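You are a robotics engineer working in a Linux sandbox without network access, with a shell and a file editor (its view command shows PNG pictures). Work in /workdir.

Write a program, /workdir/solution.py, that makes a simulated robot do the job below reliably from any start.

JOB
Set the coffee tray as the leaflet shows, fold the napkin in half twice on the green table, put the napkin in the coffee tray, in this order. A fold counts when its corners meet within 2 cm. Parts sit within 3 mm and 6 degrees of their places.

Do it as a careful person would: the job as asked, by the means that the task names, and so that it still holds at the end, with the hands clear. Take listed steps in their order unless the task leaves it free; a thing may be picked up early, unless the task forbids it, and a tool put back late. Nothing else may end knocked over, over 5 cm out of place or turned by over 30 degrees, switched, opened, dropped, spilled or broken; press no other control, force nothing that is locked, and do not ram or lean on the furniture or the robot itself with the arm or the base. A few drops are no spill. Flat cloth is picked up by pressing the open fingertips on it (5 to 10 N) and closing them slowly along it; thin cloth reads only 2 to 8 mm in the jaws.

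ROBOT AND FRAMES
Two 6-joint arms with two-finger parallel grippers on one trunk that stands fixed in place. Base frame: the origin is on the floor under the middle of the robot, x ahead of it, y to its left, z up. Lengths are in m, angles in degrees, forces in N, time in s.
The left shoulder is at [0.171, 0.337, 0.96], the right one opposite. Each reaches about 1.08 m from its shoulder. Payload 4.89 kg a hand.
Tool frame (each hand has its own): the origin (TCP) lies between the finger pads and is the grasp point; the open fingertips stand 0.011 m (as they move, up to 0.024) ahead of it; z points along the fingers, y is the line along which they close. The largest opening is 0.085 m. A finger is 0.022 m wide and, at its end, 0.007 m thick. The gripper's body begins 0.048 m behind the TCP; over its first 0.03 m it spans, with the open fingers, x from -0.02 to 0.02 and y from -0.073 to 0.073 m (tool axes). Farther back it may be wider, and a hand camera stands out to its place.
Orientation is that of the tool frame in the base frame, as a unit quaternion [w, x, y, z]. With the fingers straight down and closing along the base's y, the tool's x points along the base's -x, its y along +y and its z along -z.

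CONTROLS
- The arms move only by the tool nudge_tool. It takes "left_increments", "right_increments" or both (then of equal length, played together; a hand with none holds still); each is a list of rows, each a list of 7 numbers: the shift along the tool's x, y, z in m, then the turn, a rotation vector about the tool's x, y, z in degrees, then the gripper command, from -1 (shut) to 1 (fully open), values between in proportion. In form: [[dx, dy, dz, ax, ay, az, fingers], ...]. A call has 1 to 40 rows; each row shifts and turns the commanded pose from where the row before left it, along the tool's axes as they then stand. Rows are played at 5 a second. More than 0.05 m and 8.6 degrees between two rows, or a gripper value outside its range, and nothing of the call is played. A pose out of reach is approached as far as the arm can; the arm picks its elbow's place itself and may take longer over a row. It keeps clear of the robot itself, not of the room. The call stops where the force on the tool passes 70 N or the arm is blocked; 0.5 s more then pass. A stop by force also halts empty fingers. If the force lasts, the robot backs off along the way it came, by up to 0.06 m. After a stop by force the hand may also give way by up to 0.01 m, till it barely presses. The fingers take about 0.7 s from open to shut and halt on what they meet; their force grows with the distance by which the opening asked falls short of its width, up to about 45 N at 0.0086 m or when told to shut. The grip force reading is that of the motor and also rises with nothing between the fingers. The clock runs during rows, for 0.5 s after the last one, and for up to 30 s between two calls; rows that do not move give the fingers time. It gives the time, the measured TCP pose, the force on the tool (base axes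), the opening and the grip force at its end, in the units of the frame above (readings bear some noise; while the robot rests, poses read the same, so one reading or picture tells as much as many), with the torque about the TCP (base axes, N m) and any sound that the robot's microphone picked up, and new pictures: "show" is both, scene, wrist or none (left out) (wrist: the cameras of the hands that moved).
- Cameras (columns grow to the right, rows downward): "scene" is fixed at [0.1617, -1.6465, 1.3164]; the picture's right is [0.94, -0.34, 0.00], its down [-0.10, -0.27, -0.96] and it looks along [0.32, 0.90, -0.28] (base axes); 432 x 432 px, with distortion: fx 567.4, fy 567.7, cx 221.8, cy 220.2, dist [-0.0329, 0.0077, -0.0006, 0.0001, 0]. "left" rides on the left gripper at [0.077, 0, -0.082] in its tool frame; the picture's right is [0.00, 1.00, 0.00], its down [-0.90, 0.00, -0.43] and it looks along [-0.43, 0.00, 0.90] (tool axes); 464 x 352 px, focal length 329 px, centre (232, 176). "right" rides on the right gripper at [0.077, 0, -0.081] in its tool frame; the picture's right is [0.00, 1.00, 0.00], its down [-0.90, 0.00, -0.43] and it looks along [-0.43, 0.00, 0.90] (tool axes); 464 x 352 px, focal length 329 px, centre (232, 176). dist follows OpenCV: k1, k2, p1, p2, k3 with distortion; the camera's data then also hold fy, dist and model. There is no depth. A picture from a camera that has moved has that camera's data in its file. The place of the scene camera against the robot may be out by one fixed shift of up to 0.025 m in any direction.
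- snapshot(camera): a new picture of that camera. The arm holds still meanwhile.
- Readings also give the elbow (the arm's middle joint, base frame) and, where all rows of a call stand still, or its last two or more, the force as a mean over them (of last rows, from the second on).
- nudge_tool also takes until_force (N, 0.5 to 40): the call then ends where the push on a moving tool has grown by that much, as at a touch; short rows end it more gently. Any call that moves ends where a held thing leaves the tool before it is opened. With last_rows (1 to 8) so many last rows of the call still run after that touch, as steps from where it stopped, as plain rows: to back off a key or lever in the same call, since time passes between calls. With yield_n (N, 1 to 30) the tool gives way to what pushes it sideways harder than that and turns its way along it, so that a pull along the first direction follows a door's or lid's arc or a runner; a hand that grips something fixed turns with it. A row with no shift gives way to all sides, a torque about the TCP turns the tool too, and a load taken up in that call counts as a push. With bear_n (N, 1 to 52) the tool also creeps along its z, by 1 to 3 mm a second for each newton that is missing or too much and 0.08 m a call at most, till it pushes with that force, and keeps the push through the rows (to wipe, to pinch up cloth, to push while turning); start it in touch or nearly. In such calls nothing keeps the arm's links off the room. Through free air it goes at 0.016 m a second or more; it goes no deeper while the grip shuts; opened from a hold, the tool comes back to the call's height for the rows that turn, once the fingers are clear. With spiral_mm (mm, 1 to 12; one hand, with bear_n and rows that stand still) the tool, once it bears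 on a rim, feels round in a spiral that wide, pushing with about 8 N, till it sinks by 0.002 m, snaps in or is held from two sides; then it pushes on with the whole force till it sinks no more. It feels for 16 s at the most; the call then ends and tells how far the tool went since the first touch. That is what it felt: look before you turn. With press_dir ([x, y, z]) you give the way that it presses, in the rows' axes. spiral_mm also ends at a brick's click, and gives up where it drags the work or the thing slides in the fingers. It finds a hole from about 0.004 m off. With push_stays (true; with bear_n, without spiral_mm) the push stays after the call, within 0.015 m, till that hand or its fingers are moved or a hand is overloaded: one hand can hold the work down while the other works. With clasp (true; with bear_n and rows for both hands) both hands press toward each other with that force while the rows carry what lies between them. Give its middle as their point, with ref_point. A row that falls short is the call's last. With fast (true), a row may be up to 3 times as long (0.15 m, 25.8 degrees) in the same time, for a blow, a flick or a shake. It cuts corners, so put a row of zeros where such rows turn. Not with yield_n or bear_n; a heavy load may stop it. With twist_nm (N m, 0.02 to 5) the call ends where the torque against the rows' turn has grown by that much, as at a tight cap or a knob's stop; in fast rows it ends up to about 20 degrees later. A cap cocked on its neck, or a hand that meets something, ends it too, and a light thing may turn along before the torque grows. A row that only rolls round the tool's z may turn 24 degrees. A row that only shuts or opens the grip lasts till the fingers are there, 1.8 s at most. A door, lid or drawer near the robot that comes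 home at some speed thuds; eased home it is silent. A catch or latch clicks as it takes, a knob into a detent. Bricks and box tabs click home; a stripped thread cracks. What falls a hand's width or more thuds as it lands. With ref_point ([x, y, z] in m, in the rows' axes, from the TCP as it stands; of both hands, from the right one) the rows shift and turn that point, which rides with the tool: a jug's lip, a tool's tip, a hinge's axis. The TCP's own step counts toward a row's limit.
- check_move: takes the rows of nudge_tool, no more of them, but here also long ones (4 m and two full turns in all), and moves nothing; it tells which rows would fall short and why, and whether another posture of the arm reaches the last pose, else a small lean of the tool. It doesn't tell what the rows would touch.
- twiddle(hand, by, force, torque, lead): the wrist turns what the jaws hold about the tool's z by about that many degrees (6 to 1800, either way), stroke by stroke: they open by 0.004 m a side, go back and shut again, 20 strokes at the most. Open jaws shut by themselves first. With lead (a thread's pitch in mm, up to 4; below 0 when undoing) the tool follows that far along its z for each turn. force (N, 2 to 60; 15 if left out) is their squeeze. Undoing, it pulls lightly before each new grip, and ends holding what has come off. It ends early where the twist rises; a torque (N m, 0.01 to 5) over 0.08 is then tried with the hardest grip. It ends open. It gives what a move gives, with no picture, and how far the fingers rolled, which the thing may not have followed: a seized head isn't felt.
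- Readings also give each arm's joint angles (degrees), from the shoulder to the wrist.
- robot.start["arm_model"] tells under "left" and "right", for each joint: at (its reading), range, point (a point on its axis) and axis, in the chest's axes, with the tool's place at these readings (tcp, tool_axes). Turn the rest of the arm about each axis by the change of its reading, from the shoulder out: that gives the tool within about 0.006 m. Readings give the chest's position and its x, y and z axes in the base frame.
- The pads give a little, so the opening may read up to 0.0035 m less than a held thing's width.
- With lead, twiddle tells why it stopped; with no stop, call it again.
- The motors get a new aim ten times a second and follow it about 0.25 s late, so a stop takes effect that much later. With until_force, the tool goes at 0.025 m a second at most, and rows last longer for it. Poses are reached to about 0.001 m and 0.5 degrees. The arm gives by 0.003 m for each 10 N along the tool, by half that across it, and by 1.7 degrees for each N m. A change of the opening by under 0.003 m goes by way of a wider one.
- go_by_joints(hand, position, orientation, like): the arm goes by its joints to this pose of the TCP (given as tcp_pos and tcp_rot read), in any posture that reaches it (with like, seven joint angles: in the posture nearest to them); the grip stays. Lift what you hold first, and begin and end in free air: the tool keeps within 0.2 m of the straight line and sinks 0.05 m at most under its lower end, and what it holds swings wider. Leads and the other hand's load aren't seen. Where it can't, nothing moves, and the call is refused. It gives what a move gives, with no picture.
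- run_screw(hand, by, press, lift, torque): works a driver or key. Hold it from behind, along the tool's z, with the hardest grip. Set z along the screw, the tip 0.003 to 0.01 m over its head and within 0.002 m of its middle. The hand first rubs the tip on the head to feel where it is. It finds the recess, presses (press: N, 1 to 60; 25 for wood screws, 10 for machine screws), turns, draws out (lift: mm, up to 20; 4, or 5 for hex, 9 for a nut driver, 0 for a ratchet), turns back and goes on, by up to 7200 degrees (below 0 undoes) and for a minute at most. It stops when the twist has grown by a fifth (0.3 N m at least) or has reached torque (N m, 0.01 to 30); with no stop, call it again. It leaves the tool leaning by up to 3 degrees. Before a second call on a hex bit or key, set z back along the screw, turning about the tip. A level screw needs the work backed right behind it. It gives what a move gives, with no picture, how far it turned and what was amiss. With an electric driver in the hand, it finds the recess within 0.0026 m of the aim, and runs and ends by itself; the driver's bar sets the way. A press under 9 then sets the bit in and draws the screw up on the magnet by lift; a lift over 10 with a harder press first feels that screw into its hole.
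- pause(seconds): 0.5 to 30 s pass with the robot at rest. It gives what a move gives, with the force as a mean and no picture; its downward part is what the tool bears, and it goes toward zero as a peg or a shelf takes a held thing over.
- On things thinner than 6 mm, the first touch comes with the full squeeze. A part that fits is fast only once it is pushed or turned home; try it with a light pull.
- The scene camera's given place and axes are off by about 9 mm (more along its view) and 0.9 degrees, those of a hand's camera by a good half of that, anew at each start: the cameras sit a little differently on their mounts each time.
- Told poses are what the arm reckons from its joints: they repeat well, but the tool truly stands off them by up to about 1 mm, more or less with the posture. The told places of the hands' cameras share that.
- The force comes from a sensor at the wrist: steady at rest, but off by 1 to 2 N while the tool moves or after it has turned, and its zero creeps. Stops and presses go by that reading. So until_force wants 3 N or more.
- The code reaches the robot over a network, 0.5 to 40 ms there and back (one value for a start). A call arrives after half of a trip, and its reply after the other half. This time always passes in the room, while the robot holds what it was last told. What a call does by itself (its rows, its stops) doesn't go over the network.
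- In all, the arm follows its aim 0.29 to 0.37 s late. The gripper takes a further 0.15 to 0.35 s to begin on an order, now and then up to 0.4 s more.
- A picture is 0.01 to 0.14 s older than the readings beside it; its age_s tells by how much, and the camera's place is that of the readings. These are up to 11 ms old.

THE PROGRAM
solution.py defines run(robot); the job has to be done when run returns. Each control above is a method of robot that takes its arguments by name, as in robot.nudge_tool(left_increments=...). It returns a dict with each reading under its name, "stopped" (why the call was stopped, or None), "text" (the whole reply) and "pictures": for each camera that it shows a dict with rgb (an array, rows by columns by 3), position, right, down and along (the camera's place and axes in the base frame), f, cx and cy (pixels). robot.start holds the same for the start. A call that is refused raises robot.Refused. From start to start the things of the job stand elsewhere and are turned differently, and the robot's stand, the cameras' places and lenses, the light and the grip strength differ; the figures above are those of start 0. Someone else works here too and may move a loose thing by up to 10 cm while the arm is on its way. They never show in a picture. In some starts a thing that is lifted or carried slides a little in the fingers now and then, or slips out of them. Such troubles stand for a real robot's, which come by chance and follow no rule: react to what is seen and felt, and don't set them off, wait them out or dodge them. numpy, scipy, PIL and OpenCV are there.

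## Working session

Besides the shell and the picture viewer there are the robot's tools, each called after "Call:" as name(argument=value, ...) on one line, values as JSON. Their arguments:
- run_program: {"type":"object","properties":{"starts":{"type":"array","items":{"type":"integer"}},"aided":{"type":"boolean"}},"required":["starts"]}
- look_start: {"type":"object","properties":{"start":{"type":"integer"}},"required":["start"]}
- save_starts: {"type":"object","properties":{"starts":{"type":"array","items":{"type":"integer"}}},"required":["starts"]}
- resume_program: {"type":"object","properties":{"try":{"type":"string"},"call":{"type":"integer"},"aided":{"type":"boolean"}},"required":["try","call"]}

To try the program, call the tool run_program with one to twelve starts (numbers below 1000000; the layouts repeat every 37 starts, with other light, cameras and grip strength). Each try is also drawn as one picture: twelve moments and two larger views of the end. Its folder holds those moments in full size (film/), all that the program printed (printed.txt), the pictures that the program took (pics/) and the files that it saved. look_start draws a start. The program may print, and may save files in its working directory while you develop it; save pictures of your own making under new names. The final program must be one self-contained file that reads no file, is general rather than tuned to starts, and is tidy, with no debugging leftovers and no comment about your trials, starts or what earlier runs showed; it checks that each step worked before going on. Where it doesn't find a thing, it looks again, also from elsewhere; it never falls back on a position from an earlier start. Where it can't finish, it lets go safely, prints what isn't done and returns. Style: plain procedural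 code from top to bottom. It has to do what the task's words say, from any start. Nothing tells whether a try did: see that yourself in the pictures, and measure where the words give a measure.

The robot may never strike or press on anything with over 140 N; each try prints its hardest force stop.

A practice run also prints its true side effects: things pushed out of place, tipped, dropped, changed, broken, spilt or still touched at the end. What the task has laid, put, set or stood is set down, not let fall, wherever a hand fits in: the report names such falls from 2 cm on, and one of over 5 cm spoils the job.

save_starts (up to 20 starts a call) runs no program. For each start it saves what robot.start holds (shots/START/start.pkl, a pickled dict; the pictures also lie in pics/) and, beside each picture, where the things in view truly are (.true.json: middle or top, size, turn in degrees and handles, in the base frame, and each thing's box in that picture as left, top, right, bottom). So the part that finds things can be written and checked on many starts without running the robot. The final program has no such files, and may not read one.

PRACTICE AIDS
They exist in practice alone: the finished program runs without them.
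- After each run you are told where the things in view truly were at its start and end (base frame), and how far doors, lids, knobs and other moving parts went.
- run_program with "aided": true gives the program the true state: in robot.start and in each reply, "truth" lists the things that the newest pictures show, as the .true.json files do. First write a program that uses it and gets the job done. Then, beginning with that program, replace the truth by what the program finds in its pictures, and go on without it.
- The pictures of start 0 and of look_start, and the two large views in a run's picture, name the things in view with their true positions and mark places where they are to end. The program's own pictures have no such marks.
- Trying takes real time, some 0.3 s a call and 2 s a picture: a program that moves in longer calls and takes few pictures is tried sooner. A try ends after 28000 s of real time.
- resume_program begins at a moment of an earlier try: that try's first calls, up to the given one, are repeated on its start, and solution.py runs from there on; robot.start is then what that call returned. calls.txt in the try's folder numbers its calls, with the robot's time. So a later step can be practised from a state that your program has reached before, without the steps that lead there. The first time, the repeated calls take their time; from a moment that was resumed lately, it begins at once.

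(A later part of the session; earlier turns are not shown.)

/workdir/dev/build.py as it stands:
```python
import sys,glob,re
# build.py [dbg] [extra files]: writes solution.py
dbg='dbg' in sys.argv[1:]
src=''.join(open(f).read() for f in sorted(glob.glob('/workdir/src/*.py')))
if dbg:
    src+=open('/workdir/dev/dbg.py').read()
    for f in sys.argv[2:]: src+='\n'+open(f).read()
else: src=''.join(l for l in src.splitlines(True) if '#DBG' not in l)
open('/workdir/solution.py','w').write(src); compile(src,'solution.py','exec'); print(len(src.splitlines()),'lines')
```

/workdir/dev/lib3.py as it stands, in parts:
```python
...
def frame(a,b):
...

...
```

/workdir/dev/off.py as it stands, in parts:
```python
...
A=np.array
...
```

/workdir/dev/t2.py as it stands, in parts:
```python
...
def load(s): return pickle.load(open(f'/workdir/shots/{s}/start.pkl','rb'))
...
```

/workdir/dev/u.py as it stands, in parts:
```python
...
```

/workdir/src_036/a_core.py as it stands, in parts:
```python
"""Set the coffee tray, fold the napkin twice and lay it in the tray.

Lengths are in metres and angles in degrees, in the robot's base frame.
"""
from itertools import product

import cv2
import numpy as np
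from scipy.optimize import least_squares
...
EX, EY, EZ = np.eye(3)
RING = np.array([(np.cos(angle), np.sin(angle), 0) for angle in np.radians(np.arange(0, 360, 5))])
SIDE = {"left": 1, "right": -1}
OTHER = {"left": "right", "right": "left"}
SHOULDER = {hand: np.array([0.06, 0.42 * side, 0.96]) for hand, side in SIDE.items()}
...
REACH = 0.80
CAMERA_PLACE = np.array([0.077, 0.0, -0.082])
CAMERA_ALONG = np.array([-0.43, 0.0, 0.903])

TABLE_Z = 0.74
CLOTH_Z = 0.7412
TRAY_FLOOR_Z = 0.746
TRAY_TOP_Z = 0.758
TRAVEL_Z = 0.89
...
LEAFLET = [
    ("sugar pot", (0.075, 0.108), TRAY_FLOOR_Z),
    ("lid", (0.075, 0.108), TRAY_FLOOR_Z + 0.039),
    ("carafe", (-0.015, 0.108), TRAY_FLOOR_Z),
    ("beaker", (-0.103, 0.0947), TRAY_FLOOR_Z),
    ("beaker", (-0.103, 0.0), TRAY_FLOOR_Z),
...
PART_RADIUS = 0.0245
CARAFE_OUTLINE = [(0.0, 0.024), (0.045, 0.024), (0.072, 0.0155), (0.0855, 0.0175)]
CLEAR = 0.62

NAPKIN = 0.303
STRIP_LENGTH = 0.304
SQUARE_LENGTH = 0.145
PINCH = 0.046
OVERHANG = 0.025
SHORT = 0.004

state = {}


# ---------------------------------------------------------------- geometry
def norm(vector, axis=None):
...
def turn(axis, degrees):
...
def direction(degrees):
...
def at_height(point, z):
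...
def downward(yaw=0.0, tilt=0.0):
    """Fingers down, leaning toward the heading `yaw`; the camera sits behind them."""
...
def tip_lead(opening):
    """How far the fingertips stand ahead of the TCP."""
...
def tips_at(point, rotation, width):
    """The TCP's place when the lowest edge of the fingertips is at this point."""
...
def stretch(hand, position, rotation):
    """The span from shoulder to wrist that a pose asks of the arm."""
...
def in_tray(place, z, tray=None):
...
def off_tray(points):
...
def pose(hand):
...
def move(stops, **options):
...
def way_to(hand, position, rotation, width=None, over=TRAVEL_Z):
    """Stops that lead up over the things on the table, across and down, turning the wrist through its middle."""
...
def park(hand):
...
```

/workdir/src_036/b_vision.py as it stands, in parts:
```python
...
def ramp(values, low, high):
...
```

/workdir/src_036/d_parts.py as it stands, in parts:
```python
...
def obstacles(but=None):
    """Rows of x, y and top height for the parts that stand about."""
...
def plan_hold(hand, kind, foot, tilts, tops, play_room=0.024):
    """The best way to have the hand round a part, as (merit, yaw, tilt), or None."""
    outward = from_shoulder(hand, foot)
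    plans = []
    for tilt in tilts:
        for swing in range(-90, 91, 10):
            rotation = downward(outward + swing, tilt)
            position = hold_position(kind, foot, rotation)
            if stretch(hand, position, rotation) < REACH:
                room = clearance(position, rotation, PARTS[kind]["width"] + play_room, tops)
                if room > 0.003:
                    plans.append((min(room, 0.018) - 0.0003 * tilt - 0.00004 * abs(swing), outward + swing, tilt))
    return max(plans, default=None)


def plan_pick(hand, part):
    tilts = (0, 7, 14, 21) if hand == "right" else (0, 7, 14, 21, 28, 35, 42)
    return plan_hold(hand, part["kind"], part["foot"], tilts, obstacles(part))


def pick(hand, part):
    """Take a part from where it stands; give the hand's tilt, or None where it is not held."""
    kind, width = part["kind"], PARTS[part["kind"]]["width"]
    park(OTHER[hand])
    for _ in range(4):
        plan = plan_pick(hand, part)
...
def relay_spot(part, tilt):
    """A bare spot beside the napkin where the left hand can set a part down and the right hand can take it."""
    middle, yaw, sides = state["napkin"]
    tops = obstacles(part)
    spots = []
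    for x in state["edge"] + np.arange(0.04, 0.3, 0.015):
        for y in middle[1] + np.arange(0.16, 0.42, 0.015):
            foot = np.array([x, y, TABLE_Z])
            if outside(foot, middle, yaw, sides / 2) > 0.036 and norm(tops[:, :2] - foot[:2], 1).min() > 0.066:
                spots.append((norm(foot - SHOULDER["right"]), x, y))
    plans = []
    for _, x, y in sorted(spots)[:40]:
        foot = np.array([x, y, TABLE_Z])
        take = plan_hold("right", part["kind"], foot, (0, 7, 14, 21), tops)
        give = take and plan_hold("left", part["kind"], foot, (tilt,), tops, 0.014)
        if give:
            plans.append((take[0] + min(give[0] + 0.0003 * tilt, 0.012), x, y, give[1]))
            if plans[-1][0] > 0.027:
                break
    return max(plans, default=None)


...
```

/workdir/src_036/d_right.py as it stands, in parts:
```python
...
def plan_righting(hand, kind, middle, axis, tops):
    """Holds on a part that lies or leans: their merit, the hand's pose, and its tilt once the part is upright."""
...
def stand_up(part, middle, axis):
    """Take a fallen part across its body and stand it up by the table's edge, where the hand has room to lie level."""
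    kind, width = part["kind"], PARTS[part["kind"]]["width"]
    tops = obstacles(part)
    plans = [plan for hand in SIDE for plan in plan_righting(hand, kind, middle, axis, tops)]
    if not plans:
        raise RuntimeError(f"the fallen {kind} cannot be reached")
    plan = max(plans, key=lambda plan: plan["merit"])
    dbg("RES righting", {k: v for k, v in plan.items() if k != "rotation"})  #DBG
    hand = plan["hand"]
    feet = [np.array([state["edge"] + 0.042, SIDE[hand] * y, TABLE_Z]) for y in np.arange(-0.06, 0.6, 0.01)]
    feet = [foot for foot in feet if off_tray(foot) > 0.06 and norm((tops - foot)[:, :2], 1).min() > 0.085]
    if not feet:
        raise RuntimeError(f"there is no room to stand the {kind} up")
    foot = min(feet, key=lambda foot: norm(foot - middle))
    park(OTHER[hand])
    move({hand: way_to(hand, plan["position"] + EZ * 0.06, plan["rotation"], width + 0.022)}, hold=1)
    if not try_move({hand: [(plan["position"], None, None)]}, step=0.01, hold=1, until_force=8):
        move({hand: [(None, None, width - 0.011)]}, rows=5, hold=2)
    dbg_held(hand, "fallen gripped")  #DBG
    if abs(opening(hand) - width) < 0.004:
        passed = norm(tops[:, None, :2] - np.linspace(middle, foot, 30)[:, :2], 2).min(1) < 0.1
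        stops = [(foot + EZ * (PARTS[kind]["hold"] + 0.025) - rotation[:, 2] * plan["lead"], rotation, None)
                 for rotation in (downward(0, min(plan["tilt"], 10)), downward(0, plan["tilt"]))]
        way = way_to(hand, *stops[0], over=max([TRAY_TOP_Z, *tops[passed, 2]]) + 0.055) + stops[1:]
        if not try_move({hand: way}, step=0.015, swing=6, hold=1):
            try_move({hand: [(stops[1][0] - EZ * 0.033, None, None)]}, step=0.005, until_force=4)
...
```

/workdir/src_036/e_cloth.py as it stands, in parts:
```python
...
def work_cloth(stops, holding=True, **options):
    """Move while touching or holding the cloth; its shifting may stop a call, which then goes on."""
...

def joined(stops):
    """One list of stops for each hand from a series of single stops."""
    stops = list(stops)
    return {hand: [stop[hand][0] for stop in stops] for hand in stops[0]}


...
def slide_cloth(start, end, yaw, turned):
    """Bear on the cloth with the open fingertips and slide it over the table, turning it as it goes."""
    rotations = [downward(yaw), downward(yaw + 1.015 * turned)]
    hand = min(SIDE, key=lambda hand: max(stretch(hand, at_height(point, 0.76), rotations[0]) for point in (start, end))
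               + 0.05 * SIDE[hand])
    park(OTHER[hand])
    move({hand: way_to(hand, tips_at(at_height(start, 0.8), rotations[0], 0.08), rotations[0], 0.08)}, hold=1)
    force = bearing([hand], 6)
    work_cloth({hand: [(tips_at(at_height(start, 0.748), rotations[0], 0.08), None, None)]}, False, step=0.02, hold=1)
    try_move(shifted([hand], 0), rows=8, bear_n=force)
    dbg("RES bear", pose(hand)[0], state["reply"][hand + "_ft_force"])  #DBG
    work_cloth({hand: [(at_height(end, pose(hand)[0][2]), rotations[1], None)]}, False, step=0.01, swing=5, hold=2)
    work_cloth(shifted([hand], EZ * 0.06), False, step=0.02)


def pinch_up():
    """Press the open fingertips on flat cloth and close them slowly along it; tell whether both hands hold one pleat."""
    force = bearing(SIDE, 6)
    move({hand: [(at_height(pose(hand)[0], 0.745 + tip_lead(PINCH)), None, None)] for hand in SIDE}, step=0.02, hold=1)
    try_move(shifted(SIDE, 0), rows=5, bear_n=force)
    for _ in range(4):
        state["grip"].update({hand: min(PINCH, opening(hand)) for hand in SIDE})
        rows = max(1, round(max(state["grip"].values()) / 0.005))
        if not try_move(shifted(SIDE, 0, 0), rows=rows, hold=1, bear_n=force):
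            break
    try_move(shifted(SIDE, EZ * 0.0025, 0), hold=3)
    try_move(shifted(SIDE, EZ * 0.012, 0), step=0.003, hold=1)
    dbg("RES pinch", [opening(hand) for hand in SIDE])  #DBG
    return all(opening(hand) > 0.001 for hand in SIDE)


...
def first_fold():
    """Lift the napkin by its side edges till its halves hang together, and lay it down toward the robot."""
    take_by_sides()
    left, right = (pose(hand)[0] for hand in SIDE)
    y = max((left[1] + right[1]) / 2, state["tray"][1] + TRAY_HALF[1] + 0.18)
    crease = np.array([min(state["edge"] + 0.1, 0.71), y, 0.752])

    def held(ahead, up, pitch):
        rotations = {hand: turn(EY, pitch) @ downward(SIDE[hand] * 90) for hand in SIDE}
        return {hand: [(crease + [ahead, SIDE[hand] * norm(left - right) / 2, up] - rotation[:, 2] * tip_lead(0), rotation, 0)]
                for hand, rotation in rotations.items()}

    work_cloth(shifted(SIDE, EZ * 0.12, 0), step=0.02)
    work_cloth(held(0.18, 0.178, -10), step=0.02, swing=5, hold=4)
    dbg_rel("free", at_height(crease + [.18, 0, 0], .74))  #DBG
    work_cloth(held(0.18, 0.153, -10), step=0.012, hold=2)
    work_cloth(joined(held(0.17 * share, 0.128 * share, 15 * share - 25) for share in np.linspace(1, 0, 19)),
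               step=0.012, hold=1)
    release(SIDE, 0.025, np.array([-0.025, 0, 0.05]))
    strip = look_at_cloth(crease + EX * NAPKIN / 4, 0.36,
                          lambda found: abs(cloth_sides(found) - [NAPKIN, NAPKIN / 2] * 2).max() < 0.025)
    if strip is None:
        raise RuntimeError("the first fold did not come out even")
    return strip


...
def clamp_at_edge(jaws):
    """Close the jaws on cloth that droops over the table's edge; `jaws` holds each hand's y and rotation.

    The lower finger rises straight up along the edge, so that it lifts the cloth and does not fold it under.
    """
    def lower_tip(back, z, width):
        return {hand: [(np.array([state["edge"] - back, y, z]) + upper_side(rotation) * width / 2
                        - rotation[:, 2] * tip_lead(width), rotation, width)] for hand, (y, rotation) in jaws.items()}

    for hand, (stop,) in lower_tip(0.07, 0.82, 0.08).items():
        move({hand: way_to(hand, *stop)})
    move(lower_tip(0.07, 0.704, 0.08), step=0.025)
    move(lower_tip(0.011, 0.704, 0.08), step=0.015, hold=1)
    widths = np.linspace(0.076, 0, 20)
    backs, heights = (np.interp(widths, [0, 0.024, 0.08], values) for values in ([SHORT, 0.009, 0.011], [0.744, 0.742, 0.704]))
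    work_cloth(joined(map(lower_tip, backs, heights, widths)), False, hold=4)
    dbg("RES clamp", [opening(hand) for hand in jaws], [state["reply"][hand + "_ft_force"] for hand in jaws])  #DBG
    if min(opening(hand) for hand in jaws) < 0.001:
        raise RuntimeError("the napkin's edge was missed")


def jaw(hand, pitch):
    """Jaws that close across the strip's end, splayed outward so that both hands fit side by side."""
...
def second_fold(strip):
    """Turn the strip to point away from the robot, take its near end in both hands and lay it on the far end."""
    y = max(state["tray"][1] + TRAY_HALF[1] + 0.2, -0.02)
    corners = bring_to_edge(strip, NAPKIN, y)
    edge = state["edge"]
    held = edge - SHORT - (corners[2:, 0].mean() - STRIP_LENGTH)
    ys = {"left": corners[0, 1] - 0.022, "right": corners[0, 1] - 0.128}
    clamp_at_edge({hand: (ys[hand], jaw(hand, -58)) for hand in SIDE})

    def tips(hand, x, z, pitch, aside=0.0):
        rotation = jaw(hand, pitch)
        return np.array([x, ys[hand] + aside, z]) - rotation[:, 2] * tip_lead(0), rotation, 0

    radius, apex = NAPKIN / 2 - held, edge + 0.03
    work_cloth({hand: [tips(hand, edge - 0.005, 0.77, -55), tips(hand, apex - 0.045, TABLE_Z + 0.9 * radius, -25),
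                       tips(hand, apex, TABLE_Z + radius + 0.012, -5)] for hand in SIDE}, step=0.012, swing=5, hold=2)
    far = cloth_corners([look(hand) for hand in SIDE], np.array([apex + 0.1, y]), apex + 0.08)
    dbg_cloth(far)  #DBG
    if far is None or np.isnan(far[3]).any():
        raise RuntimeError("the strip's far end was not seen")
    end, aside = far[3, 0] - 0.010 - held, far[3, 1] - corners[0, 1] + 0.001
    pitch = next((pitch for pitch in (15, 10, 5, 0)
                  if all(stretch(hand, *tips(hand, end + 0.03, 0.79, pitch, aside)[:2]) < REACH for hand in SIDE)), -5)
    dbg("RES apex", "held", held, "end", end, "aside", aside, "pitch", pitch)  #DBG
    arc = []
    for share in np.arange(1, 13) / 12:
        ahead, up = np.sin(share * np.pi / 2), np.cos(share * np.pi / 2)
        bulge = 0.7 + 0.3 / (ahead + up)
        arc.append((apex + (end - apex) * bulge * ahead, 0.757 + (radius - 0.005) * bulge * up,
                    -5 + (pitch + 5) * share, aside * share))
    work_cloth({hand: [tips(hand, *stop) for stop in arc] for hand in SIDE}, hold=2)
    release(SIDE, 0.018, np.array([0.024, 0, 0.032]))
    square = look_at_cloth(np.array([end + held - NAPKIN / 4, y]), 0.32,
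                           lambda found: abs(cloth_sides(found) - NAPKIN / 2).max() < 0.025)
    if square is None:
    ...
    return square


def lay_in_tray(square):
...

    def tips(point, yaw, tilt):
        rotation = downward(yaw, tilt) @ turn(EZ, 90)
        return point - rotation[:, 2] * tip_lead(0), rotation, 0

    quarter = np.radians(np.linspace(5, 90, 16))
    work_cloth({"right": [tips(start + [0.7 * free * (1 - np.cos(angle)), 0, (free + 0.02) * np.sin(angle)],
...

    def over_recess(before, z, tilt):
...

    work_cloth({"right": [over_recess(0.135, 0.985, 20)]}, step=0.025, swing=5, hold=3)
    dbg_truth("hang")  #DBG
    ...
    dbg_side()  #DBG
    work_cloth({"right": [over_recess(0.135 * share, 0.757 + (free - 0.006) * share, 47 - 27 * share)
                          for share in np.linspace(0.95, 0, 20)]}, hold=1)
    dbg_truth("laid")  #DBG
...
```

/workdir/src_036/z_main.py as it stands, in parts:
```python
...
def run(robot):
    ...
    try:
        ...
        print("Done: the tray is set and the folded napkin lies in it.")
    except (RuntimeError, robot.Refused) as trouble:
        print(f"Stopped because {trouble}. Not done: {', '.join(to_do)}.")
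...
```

```bash
cd /workdir && cat > dev/t37.py <<'E'
import glob,re,json,numpy as np
seen=set()
for f in sorted(glob.glob('runs/0*/log.txt')):
    s=int(re.search(r'start(\d+)',f).group(1))
    txt=open(f).read()
    F=[np.array([float(x) for x in m.split()]) for m in re.findall(r'RES found (?:left|right) [a-z ]+ \[([-\d. ]+)\]',txt)]
    if len(F)<6 or f[5:8] in('023','024','034','035'): continue
    T0={}
    for j in glob.glob(f'shots/{s%37}/**/*.true.json',recursive=True):
        d=json.load(open(j))
        for t in (d if isinstance(d,list) else d.get('things',[])):
            if t['name'] in('coffee beaker','sugar pot','sugar pot lid','milk carafe'): T0[tuple(t['centre'])]=t['name']
    miss=[(n,c[:2],round(min(np.linalg.norm(p-c[:2]) for p in F),3)) for c,n in T0.items() if min(np.linalg.norm(p-c[:2]) for p in F)>0.005]
    seen.add(s); print(f[5:17],len(F),len(T0),miss)
print(len(seen),sorted(seen))
E
python dev/t37.py
```

```text
021_start17/ 12 6 []
021_start3/l 9 6 []
022_start1/l 8 6 []
022_start10/ 10 6 []
022_start11/ 9 6 []
022_start13/ 10 6 [('coffee beaker', (0.805, 0.554), np.float64(0.057))]
022_start2/l 11 6 [('coffee beaker', (0.773, 0.38), np.float64(0.069))]
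022_start22/ 11 6 []
022_start3/l 12 6 []
022_start4/l 10 6 []
022_start6/l 11 6 []
022_start7/l 11 6 []
022_start8/l 11 6 []
022_start9/l 9 6 []
029_start0/l 10 6 []
029_start13/ 8 6 [('coffee beaker', (0.805, 0.554), np.float64(0.12)), ('coffee beaker', (0.845, 0.413), np.float64(0.13))]
029_start16/ 10 6 []
029_start17/ 13 6 []
029_start2/l 12 6 []
029_start3/l 10 6 []
031_start1/l 8 6 []
031_start10/ 9 6 []
031_start12/ 10 6 []
031_start14/ 12 6 []
031_start19/ 8 6 []
031_start24/ 8 6 []
036_start12/ 10 6 []
036_start13/ 11 6 []
036_start14/ 9 6 []
036_start17/ 12 6 []
036_start21/ 12 6 []
036_start25/ 9 6 []
21 [0, 1, 2, 3, 4, 6, 7, 8, 9, 10, 11, 12, 13, 14, 16, 17, 19, 21, 22, 24, 25]
```

```bash
cd /workdir && grep -B3 -A1 "cannot be reached" runs/035_start14/log.txt runs/035_start21/log.txt | grep RES | cut -c1-220; cat dev/off.py; grep "RES fallen \|RES parts" runs/035_start14/log.txt runs/035_start21/log.txt | cut -c1-250
```

```text
runs/035_start14/log.txt-RES fallen beaker [ 0.6572 -0.24    0.77  ] [ 0.6649 -0.2339  0.7646] [0.1058 0.9944 0.    ] 0.4556881
runs/035_start14/log.txt:RES ERR RuntimeError('the fallen beaker cannot be reached')
runs/035_start14/log.txt-RES fallen beaker [ 0.6612 -0.244   0.77  ] [ 0.6644 -0.2341  0.7655] [0.1213 0.9926 0.    ] 0.44265628
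runs/035_start14/log.txt:RES ERR RuntimeError('the fallen beaker cannot be reached')
runs/035_start21/log.txt-RES fallen beaker [ 0.6552 -0.088   0.77  ] [ 0.6606 -0.0843  0.764 ] [0.16   0.9871 0.    ] 0.4963561
runs/035_start21/log.txt:RES ERR RuntimeError('the fallen beaker cannot be reached')
# offline use of the sources
import sys,glob,json,pickle; sys.path.insert(0,'/workdir/dev')
exec(''.join(open(f).read() for f in sorted(glob.glob('/workdir/src/*.py'))))
from u import pic
from t2 import truth,load
A=np.array
np.set_printoptions(precision=4,suppress=True,linewidth=200)
VERB=[False]
def dbg(*a):
    if VERB[0]: print(*a)
def dbg_call(*a): pass
def dbg_picture(*a): pass
def reset(): state.clear(); state.update(green={},mount={h:np.zeros(6) for h in SIDE},pose={},reply={},grip={})
reset()
CAX=A([[0,1,0],[-.9037,0,-.4282],[-.4282,0,.9037]]).T
def vw(f,w=.085):
    p=pic(f); h='left' if 'left' in f.split('/')[-1] else 'right'
    R=np.column_stack([p['right'],p['down'],p['along']])@CAX.T
    state['pose'][h]=p['position']-R@A([.0775,0,-.0815]),R; state['reply'][h+'_gripper_width']=w
    return make_view(h,p)
KIND={'coffee beaker':'beaker','sugar pot':'sugar pot','sugar pot lid':'lid','milk carafe':'carafe'}
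def draw(v,P,im,c=(0,255,255),k=1):
    for q in to_pixels(v,P).reshape(-1,2): cv2.circle(im,tuple(((q+.5)*k*8-4).astype(int).tolist()),4,c,-1,cv2.LINE_AA,3)
def runviews(run):
    V=pickle.load(open(run+'/views.pkl','rb')); fs=[f for f in sorted(glob.glob(run+'/pics/*.png'),key=lambda f:int(f.split('/')[-1].split('_')[0])) if '/000_' not in f and 'scene' not in f]
    assert len(fs)==len(V),(len(fs),len(V))
    for (n,d),f in zip(V.items(),fs): d['file']=f
    return V
def rv(d,mount=None):
    h=d['hand']; state['pose'][h]=d['pose']; state['reply'][h+'_gripper_width']=d['width']; state['mount'][h]=d['mount'] if mount is None else mount; state.update(d['state'])
    return make_view(h,pic(d['file']))
def sheet(ims,cols,sc=1,out='/workdir/dev/m.png'):
    ims=[cv2.resize(i,None,fx=sc,fy=sc,interpolation=cv2.INTER_AREA if sc<1 else cv2.INTER_CUBIC) for i in ims]
    while len(ims)%cols: ims.append(ims[0]*0)
    cv2.imwrite(out,np.vstack([np.hstack(ims[i:i+cols]) for i in range(0,len(ims),cols)]))
def bgr(v,t=None):
    im=np.uint8(v['rgb'][...,::-1]).copy()
    if t is not None: cv2.putText(im,str(t),(3,18),0,.65,(0,255,255),2)
    return im
runs/035_start14/log.txt:RES parts [('lid', [0.78, 0.423]), ('beaker', [0.64, 0.211]), ('carafe', [0.623, 0.096]), ('beaker', [0.754, 0.157]), ('beaker', [0.67, 0.33]), ('sugar pot', [0.949, 0.144])]
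runs/035_start14/log.txt:RES fallen carafe [ 0.7772 -0.288   0.77  ] [ 0.7678 -0.2939  0.7812] [0.692  0.7219 0.    ] 0.42721996
runs/035_start14/log.txt:RES fallen beaker [ 0.6572 -0.24    0.77  ] [ 0.6649 -0.2339  0.7646] [0.1058 0.9944 0.    ] 0.4556881
runs/035_start14/log.txt:RES fallen beaker [ 0.6612 -0.244   0.77  ] [ 0.6644 -0.2341  0.7655] [0.1213 0.9926 0.    ] 0.44265628
runs/035_start21/log.txt:RES parts [('beaker', [0.755, 0.415]), ('beaker', [0.727, 0.527]), ('lid', [0.934, 0.513]), ('carafe', [0.767, 0.311]), ('beaker', [0.622, 0.266]), ('sugar pot', [0.874, 0.366])]
runs/035_start21/log.txt:RES fallen carafe [ 0.7752 -0.18    0.77  ] [ 0.764  -0.1798  0.7805] [ 0.8734 -0.3534  0.335 ] 0.5039688
runs/035_start21/log.txt:RES fallen beaker [ 0.6552 -0.088   0.77  ] [ 0.6606 -0.0843  0.764 ] [0.16   0.9871 0.    ] 0.4963561
runs/035_start21/log.txt:RES fallen beaker [0.8392 0.212  0.77  ] [0.8396 0.2073 0.7649] [-0.1016 -0.9948  0.    ] 0.5836189
```

```bash
cd /workdir && cat > dev/t38.py <<'E'
from off import *
for run,mid,ax in (('runs/035_start14',[0.6649,-0.2339,0.7646],[0.1058,0.9944,0]),('runs/035_start21',[0.6606,-0.0843,0.764],[0.16,0.9871,0])):
    V=pickle.load(open(run+'/views.pkl','rb'))
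    n=None; 
    for l in open(run+'/log.txt'):
        if 'picture' in l: n=int(l.split('#')[1].split()[0])
        if 'cannot be' in l: break
    state.update(V[n]['state']); mid=A(mid); ax=A(ax)
    tops=obstacles(); near=tops[norm(tops[:,:2]-mid[:2],1)<.15]; print(run,state['tray'],near)
    far=tops[norm(tops[:,:2]-mid[:2],1)>.15]
    for name,T in (('all',tops),('far',far)):
        print(name,[len(plan_righting(h,'beaker',mid,ax,T)) for h in SIDE])
E
cd dev && cd .. && PYTHONPATH=dev python dev/t38.py
```

```text
Traceback (most recent call last):
  File "/workdir/dev/t38.py", line 1, in <module>
    from off import *
  File "/workdir/dev/off.py", line 3, in <module>
    exec(''.join(open(f).read() for f in sorted(glob.glob('/workdir/src/*.py'))))
    ~~~~^^^^^^^^^^^^^^^^^^^^^^^^^^^^^^^^^^^^^^^^^^^^^^^^^^^^^^^^^^^^^^^^^^^^^^^^^
  File "<string>", line 7, in <module>
ModuleNotFoundError: No module named 'cv2'
```

```bash
cd /workdir && echo $PYTHONPATH; python dev/t38.py
```

```text
runs/035_start14 [ 0.7588 -0.4315 -0.0226] [[ 0.6688 -0.2865  0.8135]
 [ 0.6192 -0.22    0.8255]]
all [0, 0]
far [156, 206]
runs/035_start21 [ 0.7602 -0.2805 -0.0534] [[ 0.6172 -0.07    0.8255]
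 [ 0.6704 -0.1355  0.8135]]
all [0, 0]
far [200, 200]
```

```bash
cd /workdir && python - <<'E'
import re
def sub(f,a,b):
    s=open('src/'+f).read(); assert s.count(a)==1,(f,a,s.count(a)); open('src/'+f,'w').write(s.replace(a,b))
# constants
sub('a_core.py','''NAPKIN = 0.303
STRIP_LENGTH = 0.304
SQUARE_LENGTH = 0.145
PINCH = 0.046
OVERHANG = 0.025
SHORT = 0.004
''','''# The napkin's side, spread and folded twice; the opening from which it is pinched up; how far it is slid over the
# table's edge to be taken there, and how far short of that edge the fingertips close.
NAPKIN = 0.303
SQUARE = 0.145
PINCH = 0.046
OVERHANG = 0.025
SHORT = 0.004
''')
sub('a_core.py','''CARAFE_OUTLINE = [(0.0, 0.024), (0.045, 0.024), (0.072, 0.0155), (0.0855, 0.0175)]
CLEAR = 0.62
''','''CARAFE_OUTLINE = [(0.0, 0.024), (0.045, 0.024), (0.072, 0.0155), (0.0855, 0.0175)]
CLEAR = 0.62
TILTS = {"right": (0, 7, 14, 21), "left": (0, 7, 14, 21, 28, 35, 42)}
''')
sub('e_cloth.py','SQUARE_LENGTH','SQUARE')
# second fold
sub('e_cloth.py','''    edge = state["edge"]
    held = edge - SHORT - (corners[2:, 0].mean() - STRIP_LENGTH)
    ys =''','''    edge = state["edge"]
    ys =''')
sub('e_cloth.py','''    radius, apex = NAPKIN / 2 - held, edge + 0.03''','''    radius, apex = NAPKIN / 2 - OVERHANG + SHORT, edge + 0.03''')
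sub('e_cloth.py','''    end, aside = far[3, 0] - 0.010 - held, far[3, 1] - corners[0, 1] + 0.001''','''    end, aside = far[3, 0] - OVERHANG - 0.012, corners[3, 1] - corners[0, 1] + 0.001''')
sub('e_cloth.py','''"held", held, "end"''','''"held", 0.021, "end"''')
sub('e_cloth.py','''np.array([end + held - NAPKIN / 4, y])''','''np.array([end + OVERHANG - NAPKIN / 4, y])''')
# plans
sub('d_parts.py','''def plan_pick(hand, part):
    tilts = (0, 7, 14, 21) if hand == "right" else (0, 7, 14, 21, 28, 35, 42)
    return plan_hold(hand, part["kind"], part["foot"], tilts, obstacles(part))
''','''def plan_place(part, tilts, play_room=0.014):
    """The best way to have the right hand round a part that stands in the next place to fill, or None."""
    foot, tops = in_tray(*LEAFLET[len(state["placed"])][1:]), obstacles(part)
    return plan_hold("right", part["kind"], foot, tilts, tops[norm(tops[:, :2] - foot[:2], 1) > 0.02], play_room)


def plan_pick(hand, part):
    """The best way to take a part, with the right hand at a tilt that also serves in the tray, or None."""
    tilts = [tilt for tilt in TILTS[hand] if hand == "left" or plan_place(part, [tilt])]
    if not tilts:
        raise RuntimeError(f"the place of the {part['kind']} cannot be reached")
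    return plan_hold(hand, part["kind"], part["foot"], tilts, obstacles(part))
''')
sub('d_parts.py','''foot, (0, 7, 14, 21), tops)
        give = take and plan_hold("left", part["kind"], foot, (tilt,), tops, 0.014)''','''foot, TILTS["right"], tops)
        give = take and plan_hold("left", part["kind"], foot, [tilt], tops, 0.014)''')
sub('d_parts.py','''    return max(plans, default=None)


def hand_over(part):
    """Move a part that the right hand cannot reach to where it can."""
    plan = plan_pick("left", part)
    if plan is None or relay_spot(part, plan[2]) is None:
        raise RuntimeError(f"the {part['kind']} cannot be reached")
    tilt = pick("left", part)
    if tilt is None:
        return
    _, x, y, yaw = relay_spot(part, tilt)
''','''    if not plans:
        raise RuntimeError(f"there is no room to pass the {part['kind']} to the right hand")
    return max(plans)[1:]


def hand_over(part):
    """Move a part that the right hand cannot reach to where it can."""
    if plan_pick("left", part) is None:
        raise RuntimeError(f"the {part['kind']} cannot be reached")
    tilt = pick("left", part)
    if tilt is None:
        return
    x, y, yaw = relay_spot(part, tilt)
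''')
sub('d_parts.py','''    tops = obstacles(part)
    rotation = downward(*plan_hold("right", kind, foot, (0, 7, 14, 21), tops[norm(tops[:, :2] - foot[:2], 1) > 0.02], 0)[1:])
''','''    rotation = downward(*plan_place(part, TILTS["right"], 0)[1:])
''')
sub('d_parts.py','''    tops = obstacles(part)
    plan = plan_hold("right", kind, foot, (tilt,), tops[norm(tops[:, :2] - foot[:2], 1) > 0.02], 0.014)
    rotation = downward(plan[1], tilt)
''','''    rotation = downward(*plan_place(part, [tilt])[1:])
''')
sub('z_main.py','except (RuntimeError, robot.Refused) as trouble:','except Exception as trouble:')
E
python dev/build.py; awk 'length>120 {print FILENAME":"FNR": "length": "$0}' src/*.py | grep -v DBG
```

```text
1433 lines
src/b_vision.py:76: 123:         share = ramp(red, 0.06, 0.16) * ramp(red, 0.42, 0.32) * ramp(abs(blue - 0.12), 0.2, 0.12) * ramp(light, -2.0, -1.6)
src/b_vision.py:108: 121:         fit = np.linalg.solve(rows.T @ (rows * trust[:, None]) + 0.05 * np.eye(rows.shape[1]), rows.T @ (values * trust))
src/d_parts.py:145: 121:             under = [TRAY_TOP_Z if off_tray(foot) < 0.04 else TABLE_Z, *tops[norm(tops[:, :2] - foot[:2], 1) < 0.062, 2]]
src/d_right.py:11: 129:     for side, tilt, roll, skew, past in product((1, -1), range(-25, 26, 5), (0, -10, 10, -20, 20), (0, -12, 12), (0.012, 0.004)):
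src/e_cloth.py:111: 121:     """Press the open fingertips on flat cloth and close them slowly along it; tell whether both hands hold one pleat."""
src/e_cloth.py:139: 123:         spots = {hand: at_height(end - SIDE[hand] * 0.015 * direction(yaw), TRAVEL_Z + 0.02) for hand, end in ends.items()}
src/e_cloth.py:167: 127:         return {hand: [(crease + [ahead, SIDE[hand] * norm(left - right) / 2, up] - rotation[:, 2] * tip_lead(0), rotation, 0)]
src/e_cloth.py:221: 127:     backs, heights = (np.interp(widths, [0, 0.024, 0.08], values) for values in ([SHORT, 0.009, 0.011], [0.744, 0.742, 0.704]))
```

```bash
cd /workdir && python - <<'E'
def sub(f,a,b):
    s=open('src/'+f).read(); assert s.count(a)==1,(f,a,s.count(a)); open('src/'+f,'w').write(s.replace(a,b))
sub('a_core.py','''"""Set the coffee tray, fold the napkin twice and lay it in the tray.

Lengths are in metres and angles in degrees, in the robot's base frame.
"""''','''"""Set the coffee tray, fold the napkin twice and lay it in the tray.

Everything is found with the hand cameras, which are first calibrated on the napkin's checks. The right hand sets the
parts in the leaflet's order; the left hand passes it those that are out of its reach. Both hands fold the napkin, and
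the right hand lays it in the tray's recess. `run`, at the end of this file, lists the steps.

Lengths are in metres and angles in degrees, in the robot's base frame.
"""''')
sub('a_core.py','''SIDE = {"left": 1, "right": -1}
''','''
# The robot. REACH is the longest span from shoulder to wrist that is asked of an arm.
SIDE = {"left": 1, "right": -1}
''')
sub('a_core.py','''CAMERA_ALONG = np.array([-0.43, 0.0, 0.903])

TABLE_Z''','''CAMERA_ALONG = np.array([-0.43, 0.0, 0.903])
TILTS = {"right": (0, 7, 14, 21), "left": (0, 7, 14, 21, 28, 35, 42)}

# Heights over the floor.
TABLE_Z''')
sub('a_core.py','''CLEAR = 0.62
TILTS = {"right": (0, 7, 14, 21), "left": (0, 7, 14, 21, 28, 35, 42)}
''','''
# How clearly a part must show in a picture, from 0 to 1, to count as found.
CLEAR = 0.62
''')
sub('a_core.py','''
state = {}
''','''
# The robot's newest readings and what has been found and done so far; filled by `run`.
state = {}
''')
sub('b_vision.py','''        share = ramp(red, 0.06, 0.16) * ramp(red, 0.42, 0.32) * ramp(abs(blue - 0.12), 0.2, 0.12) * ramp(light, -2.0, -1.6)
''','''        share = ramp(red, 0.06, 0.16) * ramp(red, 0.42, 0.32) * ramp(abs(blue - 0.12), 0.2, 0.12)
        share *= ramp(light, -2.0, -1.6)
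''')
sub('b_vision.py','''        fit = np.linalg.solve(rows.T @ (rows * trust[:, None]) + 0.05 * np.eye(rows.shape[1]), rows.T @ (values * trust))
''','''        weighted = rows.T * trust
        fit = np.linalg.solve(weighted @ rows + 0.05 * np.eye(len(weighted)), weighted @ values)
''')
sub('d_parts.py','''            under = [TRAY_TOP_Z if off_tray(foot) < 0.04 else TABLE_Z, *tops[norm(tops[:, :2] - foot[:2], 1) < 0.062, 2]]
            foot[2] = max(under) + 0.016 if kind == "lid" else max(TRAY_TOP_Z, *under) + 0.024
''','''            ground = TRAY_TOP_Z if off_tray(foot) < 0.04 or kind != "lid" else TABLE_Z
            under = max([ground, *tops[norm(tops[:, :2] - foot[:2], 1) < 0.062, 2]])
            foot[2] = under + (0.016 if kind == "lid" else 0.024)
''')
sub('d_right.py','''    for side, tilt, roll, skew, past in product((1, -1), range(-25, 26, 5), (0, -10, 10, -20, 20), (0, -12, 12), (0.012, 0.004)):
''','''    choices = product((1, -1), range(-25, 26, 5), (0, -10, 10, -20, 20), (0, -12, 12), (0.012, 0.004))
    for side, tilt, roll, skew, past in choices:
''')
sub('e_cloth.py','''"""Press the open fingertips on flat cloth and close them slowly along it; tell whether both hands hold one pleat."""''','''"""Press the open fingertips on flat cloth and close them slowly along it; tell whether both hands hold it."""''')
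sub('e_cloth.py','''        spots = {hand: at_height(end - SIDE[hand] * 0.015 * direction(yaw), TRAVEL_Z + 0.02) for hand, end in ends.items()}
''','''        spots = {hand: at_height(ends[hand] - SIDE[hand] * 0.015 * direction(yaw), TRAVEL_Z + 0.02) for hand in SIDE}
''')
sub('e_cloth.py','''        rotations = {hand: turn(EY, pitch) @ downward(SIDE[hand] * 90) for hand in SIDE}
        return {hand: [(crease + [ahead, SIDE[hand] * norm(left - right) / 2, up] - rotation[:, 2] * tip_lead(0), rotation, 0)]
                for hand, rotation in rotations.items()}
''','''        return {hand: [pinching(crease + [ahead, side * norm(left - right) / 2, up],
                                turn(EY, pitch) @ downward(side * 90))] for hand, side in SIDE.items()}
''')
sub('e_cloth.py','''def joined(stops):''','''def pinching(point, rotation):
    """The stop that puts the shut fingertips at a point."""
    return point - rotation[:, 2] * tip_lead(0), rotation, 0


def joined(stops):''')
sub('e_cloth.py','''    backs, heights = (np.interp(widths, [0, 0.024, 0.08], values) for values in ([SHORT, 0.009, 0.011], [0.744, 0.742, 0.704]))
''','''    backs = np.interp(widths, [0, 0.024, 0.08], [SHORT, 0.009, 0.011])
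    heights = np.interp(widths, [0, 0.024, 0.08], [TABLE_Z + 0.004, TABLE_Z + 0.002, below])
''')
sub('e_cloth.py','''    for hand, (stop,) in lower_tip(0.07, 0.82, 0.08).items():
        move({hand: way_to(hand, *stop)})
    move(lower_tip(0.07, 0.704, 0.08), step=0.025)
    move(lower_tip(0.011, 0.704, 0.08), step=0.015, hold=1)
''','''    below = TABLE_Z - 0.036
    for hand, (stop,) in lower_tip(0.07, TABLE_Z + 0.08, 0.08).items():
        move({hand: way_to(hand, *stop)})
    move(lower_tip(0.07, below, 0.08), step=0.025)
    move(lower_tip(0.011, below, 0.08), step=0.015, hold=1)
''')
sub('e_cloth.py','''        rotation = jaw(hand, pitch)
        return np.array([x, ys[hand] + aside, z]) - rotation[:, 2] * tip_lead(0), rotation, 0
''','''        return pinching(np.array([x, ys[hand] + aside, z]), jaw(hand, pitch))
''')
sub('e_cloth.py','''    def tips(point, yaw, tilt):
        rotation = downward(yaw, tilt) @ turn(EZ, 90)
        return point - rotation[:, 2] * tip_lead(0), rotation, 0

''','''    def tips(point, yaw, tilt):
        return pinching(point, downward(yaw, tilt) @ turn(EZ, 90))

''')
# heights relative to the table
sub('e_cloth.py','''tips_at(at_height(start, 0.8), rotations[0], 0.08), rotations[0], 0.08)}, hold=1)''','''touching + EZ * 0.052, rotations[0], 0.08)}, hold=1)''')
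sub('e_cloth.py','''    park(OTHER[hand])
    move({hand: way_to(hand, touching''','''    touching = tips_at(at_height(start, TABLE_Z + 0.008), rotations[0], 0.08)
    park(OTHER[hand])
    move({hand: way_to(hand, touching''')
sub('e_cloth.py','''[(tips_at(at_height(start, 0.748), rotations[0], 0.08), None, None)]''','''[(touching, None, None)]''')
sub('e_cloth.py','''    hand = min(SIDE, key=lambda hand: max(stretch(hand, at_height(point, 0.76), rotations[0]) for point in (start, end))
               + 0.05 * SIDE[hand])
''','''    spans = {hand: max(stretch(hand, at_height(point, TABLE_Z + 0.02), rotations[0]) for point in (start, end))
             for hand in SIDE}
    hand = "right" if spans["right"] < spans["left"] + 0.1 else "left"
''')
sub('e_cloth.py','''    move({hand: [(at_height(pose(hand)[0], 0.745 + tip_lead(PINCH)), None, None)] for hand in SIDE}, step=0.02, hold=1)
''','''    low = TABLE_Z + 0.005 + tip_lead(PINCH)
    move({hand: [(at_height(pose(hand)[0], low), None, None)] for hand in SIDE}, step=0.02, hold=1)
''')
sub('e_cloth.py','''0.71), y, 0.752])''','''0.71), y, TABLE_Z + 0.012])''')
sub('e_cloth.py','''    work_cloth({hand: [tips(hand, edge - 0.005, 0.77, -55), tips(hand, apex - 0.045, TABLE_Z + 0.9 * radius, -25),
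                       tips(hand, apex, TABLE_Z + radius + 0.012, -5)] for hand in SIDE}, step=0.012, swing=5, hold=2)
''','''    rise = [(edge - 0.005, TABLE_Z + 0.03, -55), (apex - 0.045, TABLE_Z + 0.9 * radius, -25),
            (apex, TABLE_Z + radius + 0.012, -5)]
    work_cloth({hand: [tips(hand, *stop) for stop in rise] for hand in SIDE}, step=0.012, swing=5, hold=2)
''')
sub('e_cloth.py','''    pitch = next((pitch for pitch in (15, 10, 5, 0)
                  if all(stretch(hand, *tips(hand, end + 0.03, 0.79, pitch, aside)[:2]) < REACH for hand in SIDE)), -5)
''','''    for pitch in (15, 10, 5, 0, -5):
        if all(stretch(hand, *tips(hand, end + 0.03, TABLE_Z + 0.05, pitch, aside)[:2]) < REACH for hand in SIDE):
            break
''')
sub('e_cloth.py','''0.757 + (radius - 0.005) * bulge * up''','''TABLE_Z + 0.017 + (radius - 0.005) * bulge * up''')
sub('e_cloth.py','''over_recess(0.135, 0.985, 20)''','''over_recess(0.135, TABLE_Z + 0.245, 20)''')
sub('e_cloth.py','''0.757 + (free - 0.006) * share, 47 - 27 * share)''','''TRAY_FLOOR_Z + 0.011 + (free - 0.006) * share, 47 - 27 * share)''')
E
python dev/build.py; awk 'length>120 {print FILENAME":"FNR": "length": "$0}' src/*.py | grep -v DBG; sed -n '/^def slide_cloth/,$p' src/e_cloth.py | grep -v DBG
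```

```text
1456 lines
def slide_cloth(start, end, yaw, turned):
    """Bear on the cloth with the open fingertips and slide it over the table, turning it as it goes."""
    rotations = [downward(yaw), downward(yaw + 1.015 * turned)]
    spans = {hand: max(stretch(hand, at_height(point, TABLE_Z + 0.02), rotations[0]) for point in (start, end))
             for hand in SIDE}
    hand = "right" if spans["right"] < spans["left"] + 0.1 else "left"
    touching = tips_at(at_height(start, TABLE_Z + 0.008), rotations[0], 0.08)
    park(OTHER[hand])
    move({hand: way_to(hand, touching + EZ * 0.052, rotations[0], 0.08)}, hold=1)
    force = bearing([hand], 6)
    work_cloth({hand: [(touching, None, None)]}, False, step=0.02, hold=1)
    try_move(shifted([hand], 0), rows=8, bear_n=force)
    work_cloth({hand: [(at_height(end, pose(hand)[0][2]), rotations[1], None)]}, False, step=0.01, swing=5, hold=2)
    work_cloth(shifted([hand], EZ * 0.06), False, step=0.02)


def pinch_up():
    """Press the open fingertips on flat cloth and close them slowly along it; tell whether both hands hold it."""
    force = bearing(SIDE, 6)
    low = TABLE_Z + 0.005 + tip_lead(PINCH)
    move({hand: [(at_height(pose(hand)[0], low), None, None)] for hand in SIDE}, step=0.02, hold=1)
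    try_move(shifted(SIDE, 0), rows=5, bear_n=force)
    for _ in range(4):
        state["grip"].update({hand: min(PINCH, opening(hand)) for hand in SIDE})
        rows = max(1, round(max(state["grip"].values()) / 0.005))
        if not try_move(shifted(SIDE, 0, 0), rows=rows, hold=1, bear_n=force):
            break
    try_move(shifted(SIDE, EZ * 0.0025, 0), hold=3)
    try_move(shifted(SIDE, EZ * 0.012, 0), step=0.003, hold=1)
    return all(opening(hand) > 0.001 for hand in SIDE)


def is_spread(corners):
    return abs(cloth_sides(corners) - NAPKIN).max() < 0.025


def take_by_sides():
    """Pinch up the middle of both side edges, after drawing the napkin nearer if they are out of reach."""
    middle = at_height(state["napkin"][0], CLOTH_Z)
    for _ in range(5):
        corners = look_at_cloth(middle, 0.48, is_spread)
        if corners is None:
            raise RuntimeError("the napkin does not lie spread out")
        middle, ends = corners.mean(0), {"left": corners[[0, 3]].mean(0), "right": corners[[1, 2]].mean(0)}
        yaw = heading(ends["left"] - ends["right"])
        spots = {hand: at_height(ends[hand] - SIDE[hand] * 0.015 * direction(yaw), TRAVEL_Z + 0.02) for hand in SIDE}
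        excess = max(stretch(hand, spot, downward()) for hand, spot in spots.items()) - REACH
        if excess > 0:
            slide_cloth(middle - EX * 0.08, middle - EX * (0.1 + excess), 0, 0)
            middle = middle - EX * (0.02 + excess)
            continue
        for hand in sorted(spots, key=lambda hand: norm(pose(hand)[0] - middle)):
            move({hand: way_to(hand, spots[hand], downward(yaw - 90 + SIDE[hand] * 90), PINCH)}, hold=1)
        again = cloth_corners([look(hand) for hand in SIDE], middle)
        if again is None or (norm(again - corners, 1) < 0.012).sum() < 2:
            continue
        if pinch_up():
            return
        move(shifted(SIDE, 0, PINCH), rows=4)
        move(shifted(SIDE, EZ * 0.12))
    raise RuntimeError("the napkin could not be pinched up")


def first_fold():
    """Lift the napkin by its side edges till its halves hang together, and lay it down toward the robot."""
    take_by_sides()
    left, right = (pose(hand)[0] for hand in SIDE)
    y = max((left[1] + right[1]) / 2, state["tray"][1] + TRAY_HALF[1] + 0.18)
    crease = np.array([min(state["edge"] + 0.1, 0.71), y, TABLE_Z + 0.012])

    def held(ahead, up, pitch):
        return {hand: [pinching(crease + [ahead, side * norm(left - right) / 2, up],
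                                turn(EY, pitch) @ downward(side * 90))] for hand, side in SIDE.items()}

    work_cloth(shifted(SIDE, EZ * 0.12, 0), step=0.02)
    work_cloth(held(0.18, 0.178, -10), step=0.02, swing=5, hold=4)
    work_cloth(held(0.18, 0.153, -10), step=0.012, hold=2)
    work_cloth(joined(held(0.17 * share, 0.128 * share, 15 * share - 25) for share in np.linspace(1, 0, 19)),
               step=0.012, hold=1)
    release(SIDE, 0.025, np.array([-0.025, 0, 0.05]))
    strip = look_at_cloth(crease + EX * NAPKIN / 4, 0.36,
                          lambda found: abs(cloth_sides(found) - [NAPKIN, NAPKIN / 2] * 2).max() < 0.025)
    if strip is None:
        raise RuntimeError("the first fold did not come out even")
    return strip


def bring_to_edge(corners, length, y):
    """Give the folded cloth a quarter turn to the left and slide it till its near end juts over the table's edge."""
    goal = np.array([state["edge"] - OVERHANG + length / 2, y, CLOTH_Z])
    middle, yaw = corners.mean(0), heading(corners[0] + corners[3] - corners[1] - corners[2]) - 90
    slide_cloth(middle, goal - EX * 0.002, yaw - (0 if length > NAPKIN * 0.75 else 45), 90 - yaw)
    for _ in range(4):
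        corners = look_at_cloth(goal + EX * 0.02, 0.36, lambda found: abs(cloth_sides(found)[2] - NAPKIN / 2) < 0.03)
        if corners is None:
            break
        far = corners[2:].mean(0)
        yaw = heading(corners[2] + corners[3] - corners[0] - corners[1])
        middle = far - direction(yaw) * length / 2
        if abs(middle[0] - goal[0]) < 0.006 and abs(middle[1] - y) < 0.015 and abs(yaw) < (3 if length > 0.2 else 6):
            return corners
        slide_cloth(middle, goal + EX * 0.003, yaw + 90 * (length > 0.2), -yaw)
    raise RuntimeError("the folded napkin could not be slid to the table's edge")


def upper_side(rotation):
    return rotation[:, 1] * np.sign(rotation[2, 1])


def clamp_at_edge(jaws):
    """Close the jaws on cloth that droops over the table's edge; `jaws` holds each hand's y and rotation.

    The lower finger rises straight up along the edge, so that it lifts the cloth and does not fold it under.
    """
    def lower_tip(back, z, width):
        return {hand: [(np.array([state["edge"] - back, y, z]) + upper_side(rotation) * width / 2
                        - rotation[:, 2] * tip_lead(width), rotation, width)] for hand, (y, rotation) in jaws.items()}

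    below = TABLE_Z - 0.036
    for hand, (stop,) in lower_tip(0.07, TABLE_Z + 0.08, 0.08).items():
        move({hand: way_to(hand, *stop)})
    move(lower_tip(0.07, below, 0.08), step=0.025)
    move(lower_tip(0.011, below, 0.08), step=0.015, hold=1)
    widths = np.linspace(0.076, 0, 20)
    backs = np.interp(widths, [0, 0.024, 0.08], [SHORT, 0.009, 0.011])
    heights = np.interp(widths, [0, 0.024, 0.08], [TABLE_Z + 0.004, TABLE_Z + 0.002, below])
    work_cloth(joined(map(lower_tip, backs, heights, widths)), False, hold=4)
    if min(opening(hand) for hand in jaws) < 0.001:
        raise RuntimeError("the napkin's edge was missed")


def jaw(hand, pitch):
    """Jaws that close across the strip's end, splayed outward so that both hands fit side by side."""
    return turn(EY, pitch) @ turn(EX, -SIDE[hand] * 16) @ downward(-SIDE[hand] * 90)


def second_fold(strip):
    """Turn the strip to point away from the robot, take its near end in both hands and lay it on the far end."""
    y = max(state["tray"][1] + TRAY_HALF[1] + 0.2, -0.02)
    corners = bring_to_edge(strip, NAPKIN, y)
    edge = state["edge"]
    ys = {"left": corners[0, 1] - 0.022, "right": corners[0, 1] - 0.128}
    clamp_at_edge({hand: (ys[hand], jaw(hand, -58)) for hand in SIDE})

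    def tips(hand, x, z, pitch, aside=0.0):
        return pinching(np.array([x, ys[hand] + aside, z]), jaw(hand, pitch))

    radius, apex = NAPKIN / 2 - OVERHANG + SHORT, edge + 0.03
    rise = [(edge - 0.005, TABLE_Z + 0.03, -55), (apex - 0.045, TABLE_Z + 0.9 * radius, -25),
            (apex, TABLE_Z + radius + 0.012, -5)]
    work_cloth({hand: [tips(hand, *stop) for stop in rise] for hand in SIDE}, step=0.012, swing=5, hold=2)
    far = cloth_corners([look(hand) for hand in SIDE], np.array([apex + 0.1, y]), apex + 0.08)
    if far is None or np.isnan(far[3]).any():
        raise RuntimeError("the strip's far end was not seen")
    end, aside = far[3, 0] - OVERHANG - 0.012, corners[3, 1] - corners[0, 1] + 0.001
    for pitch in (15, 10, 5, 0, -5):
        if all(stretch(hand, *tips(hand, end + 0.03, TABLE_Z + 0.05, pitch, aside)[:2]) < REACH for hand in SIDE):
            break
    arc = []
    for share in np.arange(1, 13) / 12:
        ahead, up = np.sin(share * np.pi / 2), np.cos(share * np.pi / 2)
        bulge = 0.7 + 0.3 / (ahead + up)
        arc.append((apex + (end - apex) * bulge * ahead, TABLE_Z + 0.017 + (radius - 0.005) * bulge * up,
                    -5 + (pitch + 5) * share, aside * share))
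    work_cloth({hand: [tips(hand, *stop) for stop in arc] for hand in SIDE}, hold=2)
    release(SIDE, 0.018, np.array([0.024, 0, 0.032]))
    square = look_at_cloth(np.array([end + OVERHANG - NAPKIN / 4, y]), 0.32,
                           lambda found: abs(cloth_sides(found) - NAPKIN / 2).max() < 0.025)
    if square is None:
        raise RuntimeError("the second fold did not come out even")
    return square


def lay_in_tray(square):
    """Take the folded napkin by its open side, let it hang and lay it into the tray's recess."""
    corners = bring_to_edge(square, SQUARE, state["tray"][1] + TRAY_HALF[1] + 0.15)
    free = corners[2:, 0].mean() - state["edge"] + SHORT
    aside = 0.026
    park("left")
    clamp_at_edge({"right": (corners[:2, 1].mean() + aside, downward(0, 70) @ turn(EZ, 90))})
    start = pose("right")[0] + pose("right")[1][:, 2] * tip_lead(0)

    def tips(point, yaw, tilt):
        return pinching(point, downward(yaw, tilt) @ turn(EZ, 90))

    quarter = np.radians(np.linspace(5, 90, 16))
    work_cloth({"right": [tips(start + [0.7 * free * (1 - np.cos(angle)), 0, (free + 0.02) * np.sin(angle)],
                               0, 70 - 50 * angle / quarter[-1]) for angle in quarter]})
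    work_cloth(shifted(["right"], EZ * 0.11), step=0.025, hold=2)

    def over_recess(before, z, tilt):
        return tips(in_tray(RECESS + [-aside, before - 0.053], z), 90 + state["tray"][2], tilt)

    work_cloth({"right": [over_recess(0.135, TABLE_Z + 0.245, 20)]}, step=0.025, swing=5, hold=3)
    work_cloth({"right": [over_recess(0.135, TRAY_FLOOR_Z + free + 0.005, 20)]}, step=0.02, hold=2)
    work_cloth({"right": [over_recess(0.135 * share, TRAY_FLOOR_Z + 0.011 + (free - 0.006) * share, 47 - 27 * share)
                          for share in np.linspace(0.95, 0, 20)]}, hold=1)
    rotation = pose("right")[1]
    work_cloth(shifted(["right"], upper_side(rotation) * 0.008, 0.02), False, rows=3)
    release(["right"], 0.02, -rotation[:, 2] * 0.05)
```

```bash
cd /workdir && cat dev/x_cloth.py && python dev/build.py dbg dev/x_cloth.py
```

```text
def run(robot):
    state.update(robot=robot, pose={}, green={}, loose=[], placed=[], grip={hand: OPEN for hand in SIDE}, mount={hand: np.zeros(6) for hand in SIDE})
    take_reply(robot.start, {}); dbg_begin(robot)
    try:
        survey_table()
        lay_in_tray(second_fold(first_fold()))
        look_at_tray(); dbg_truth('in tray')
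    except Exception as e:
        import traceback; dbg('RES ERR',repr(e),[l.strip() for l in traceback.format_exc().splitlines() if 'File' in l])
1566 lines
```

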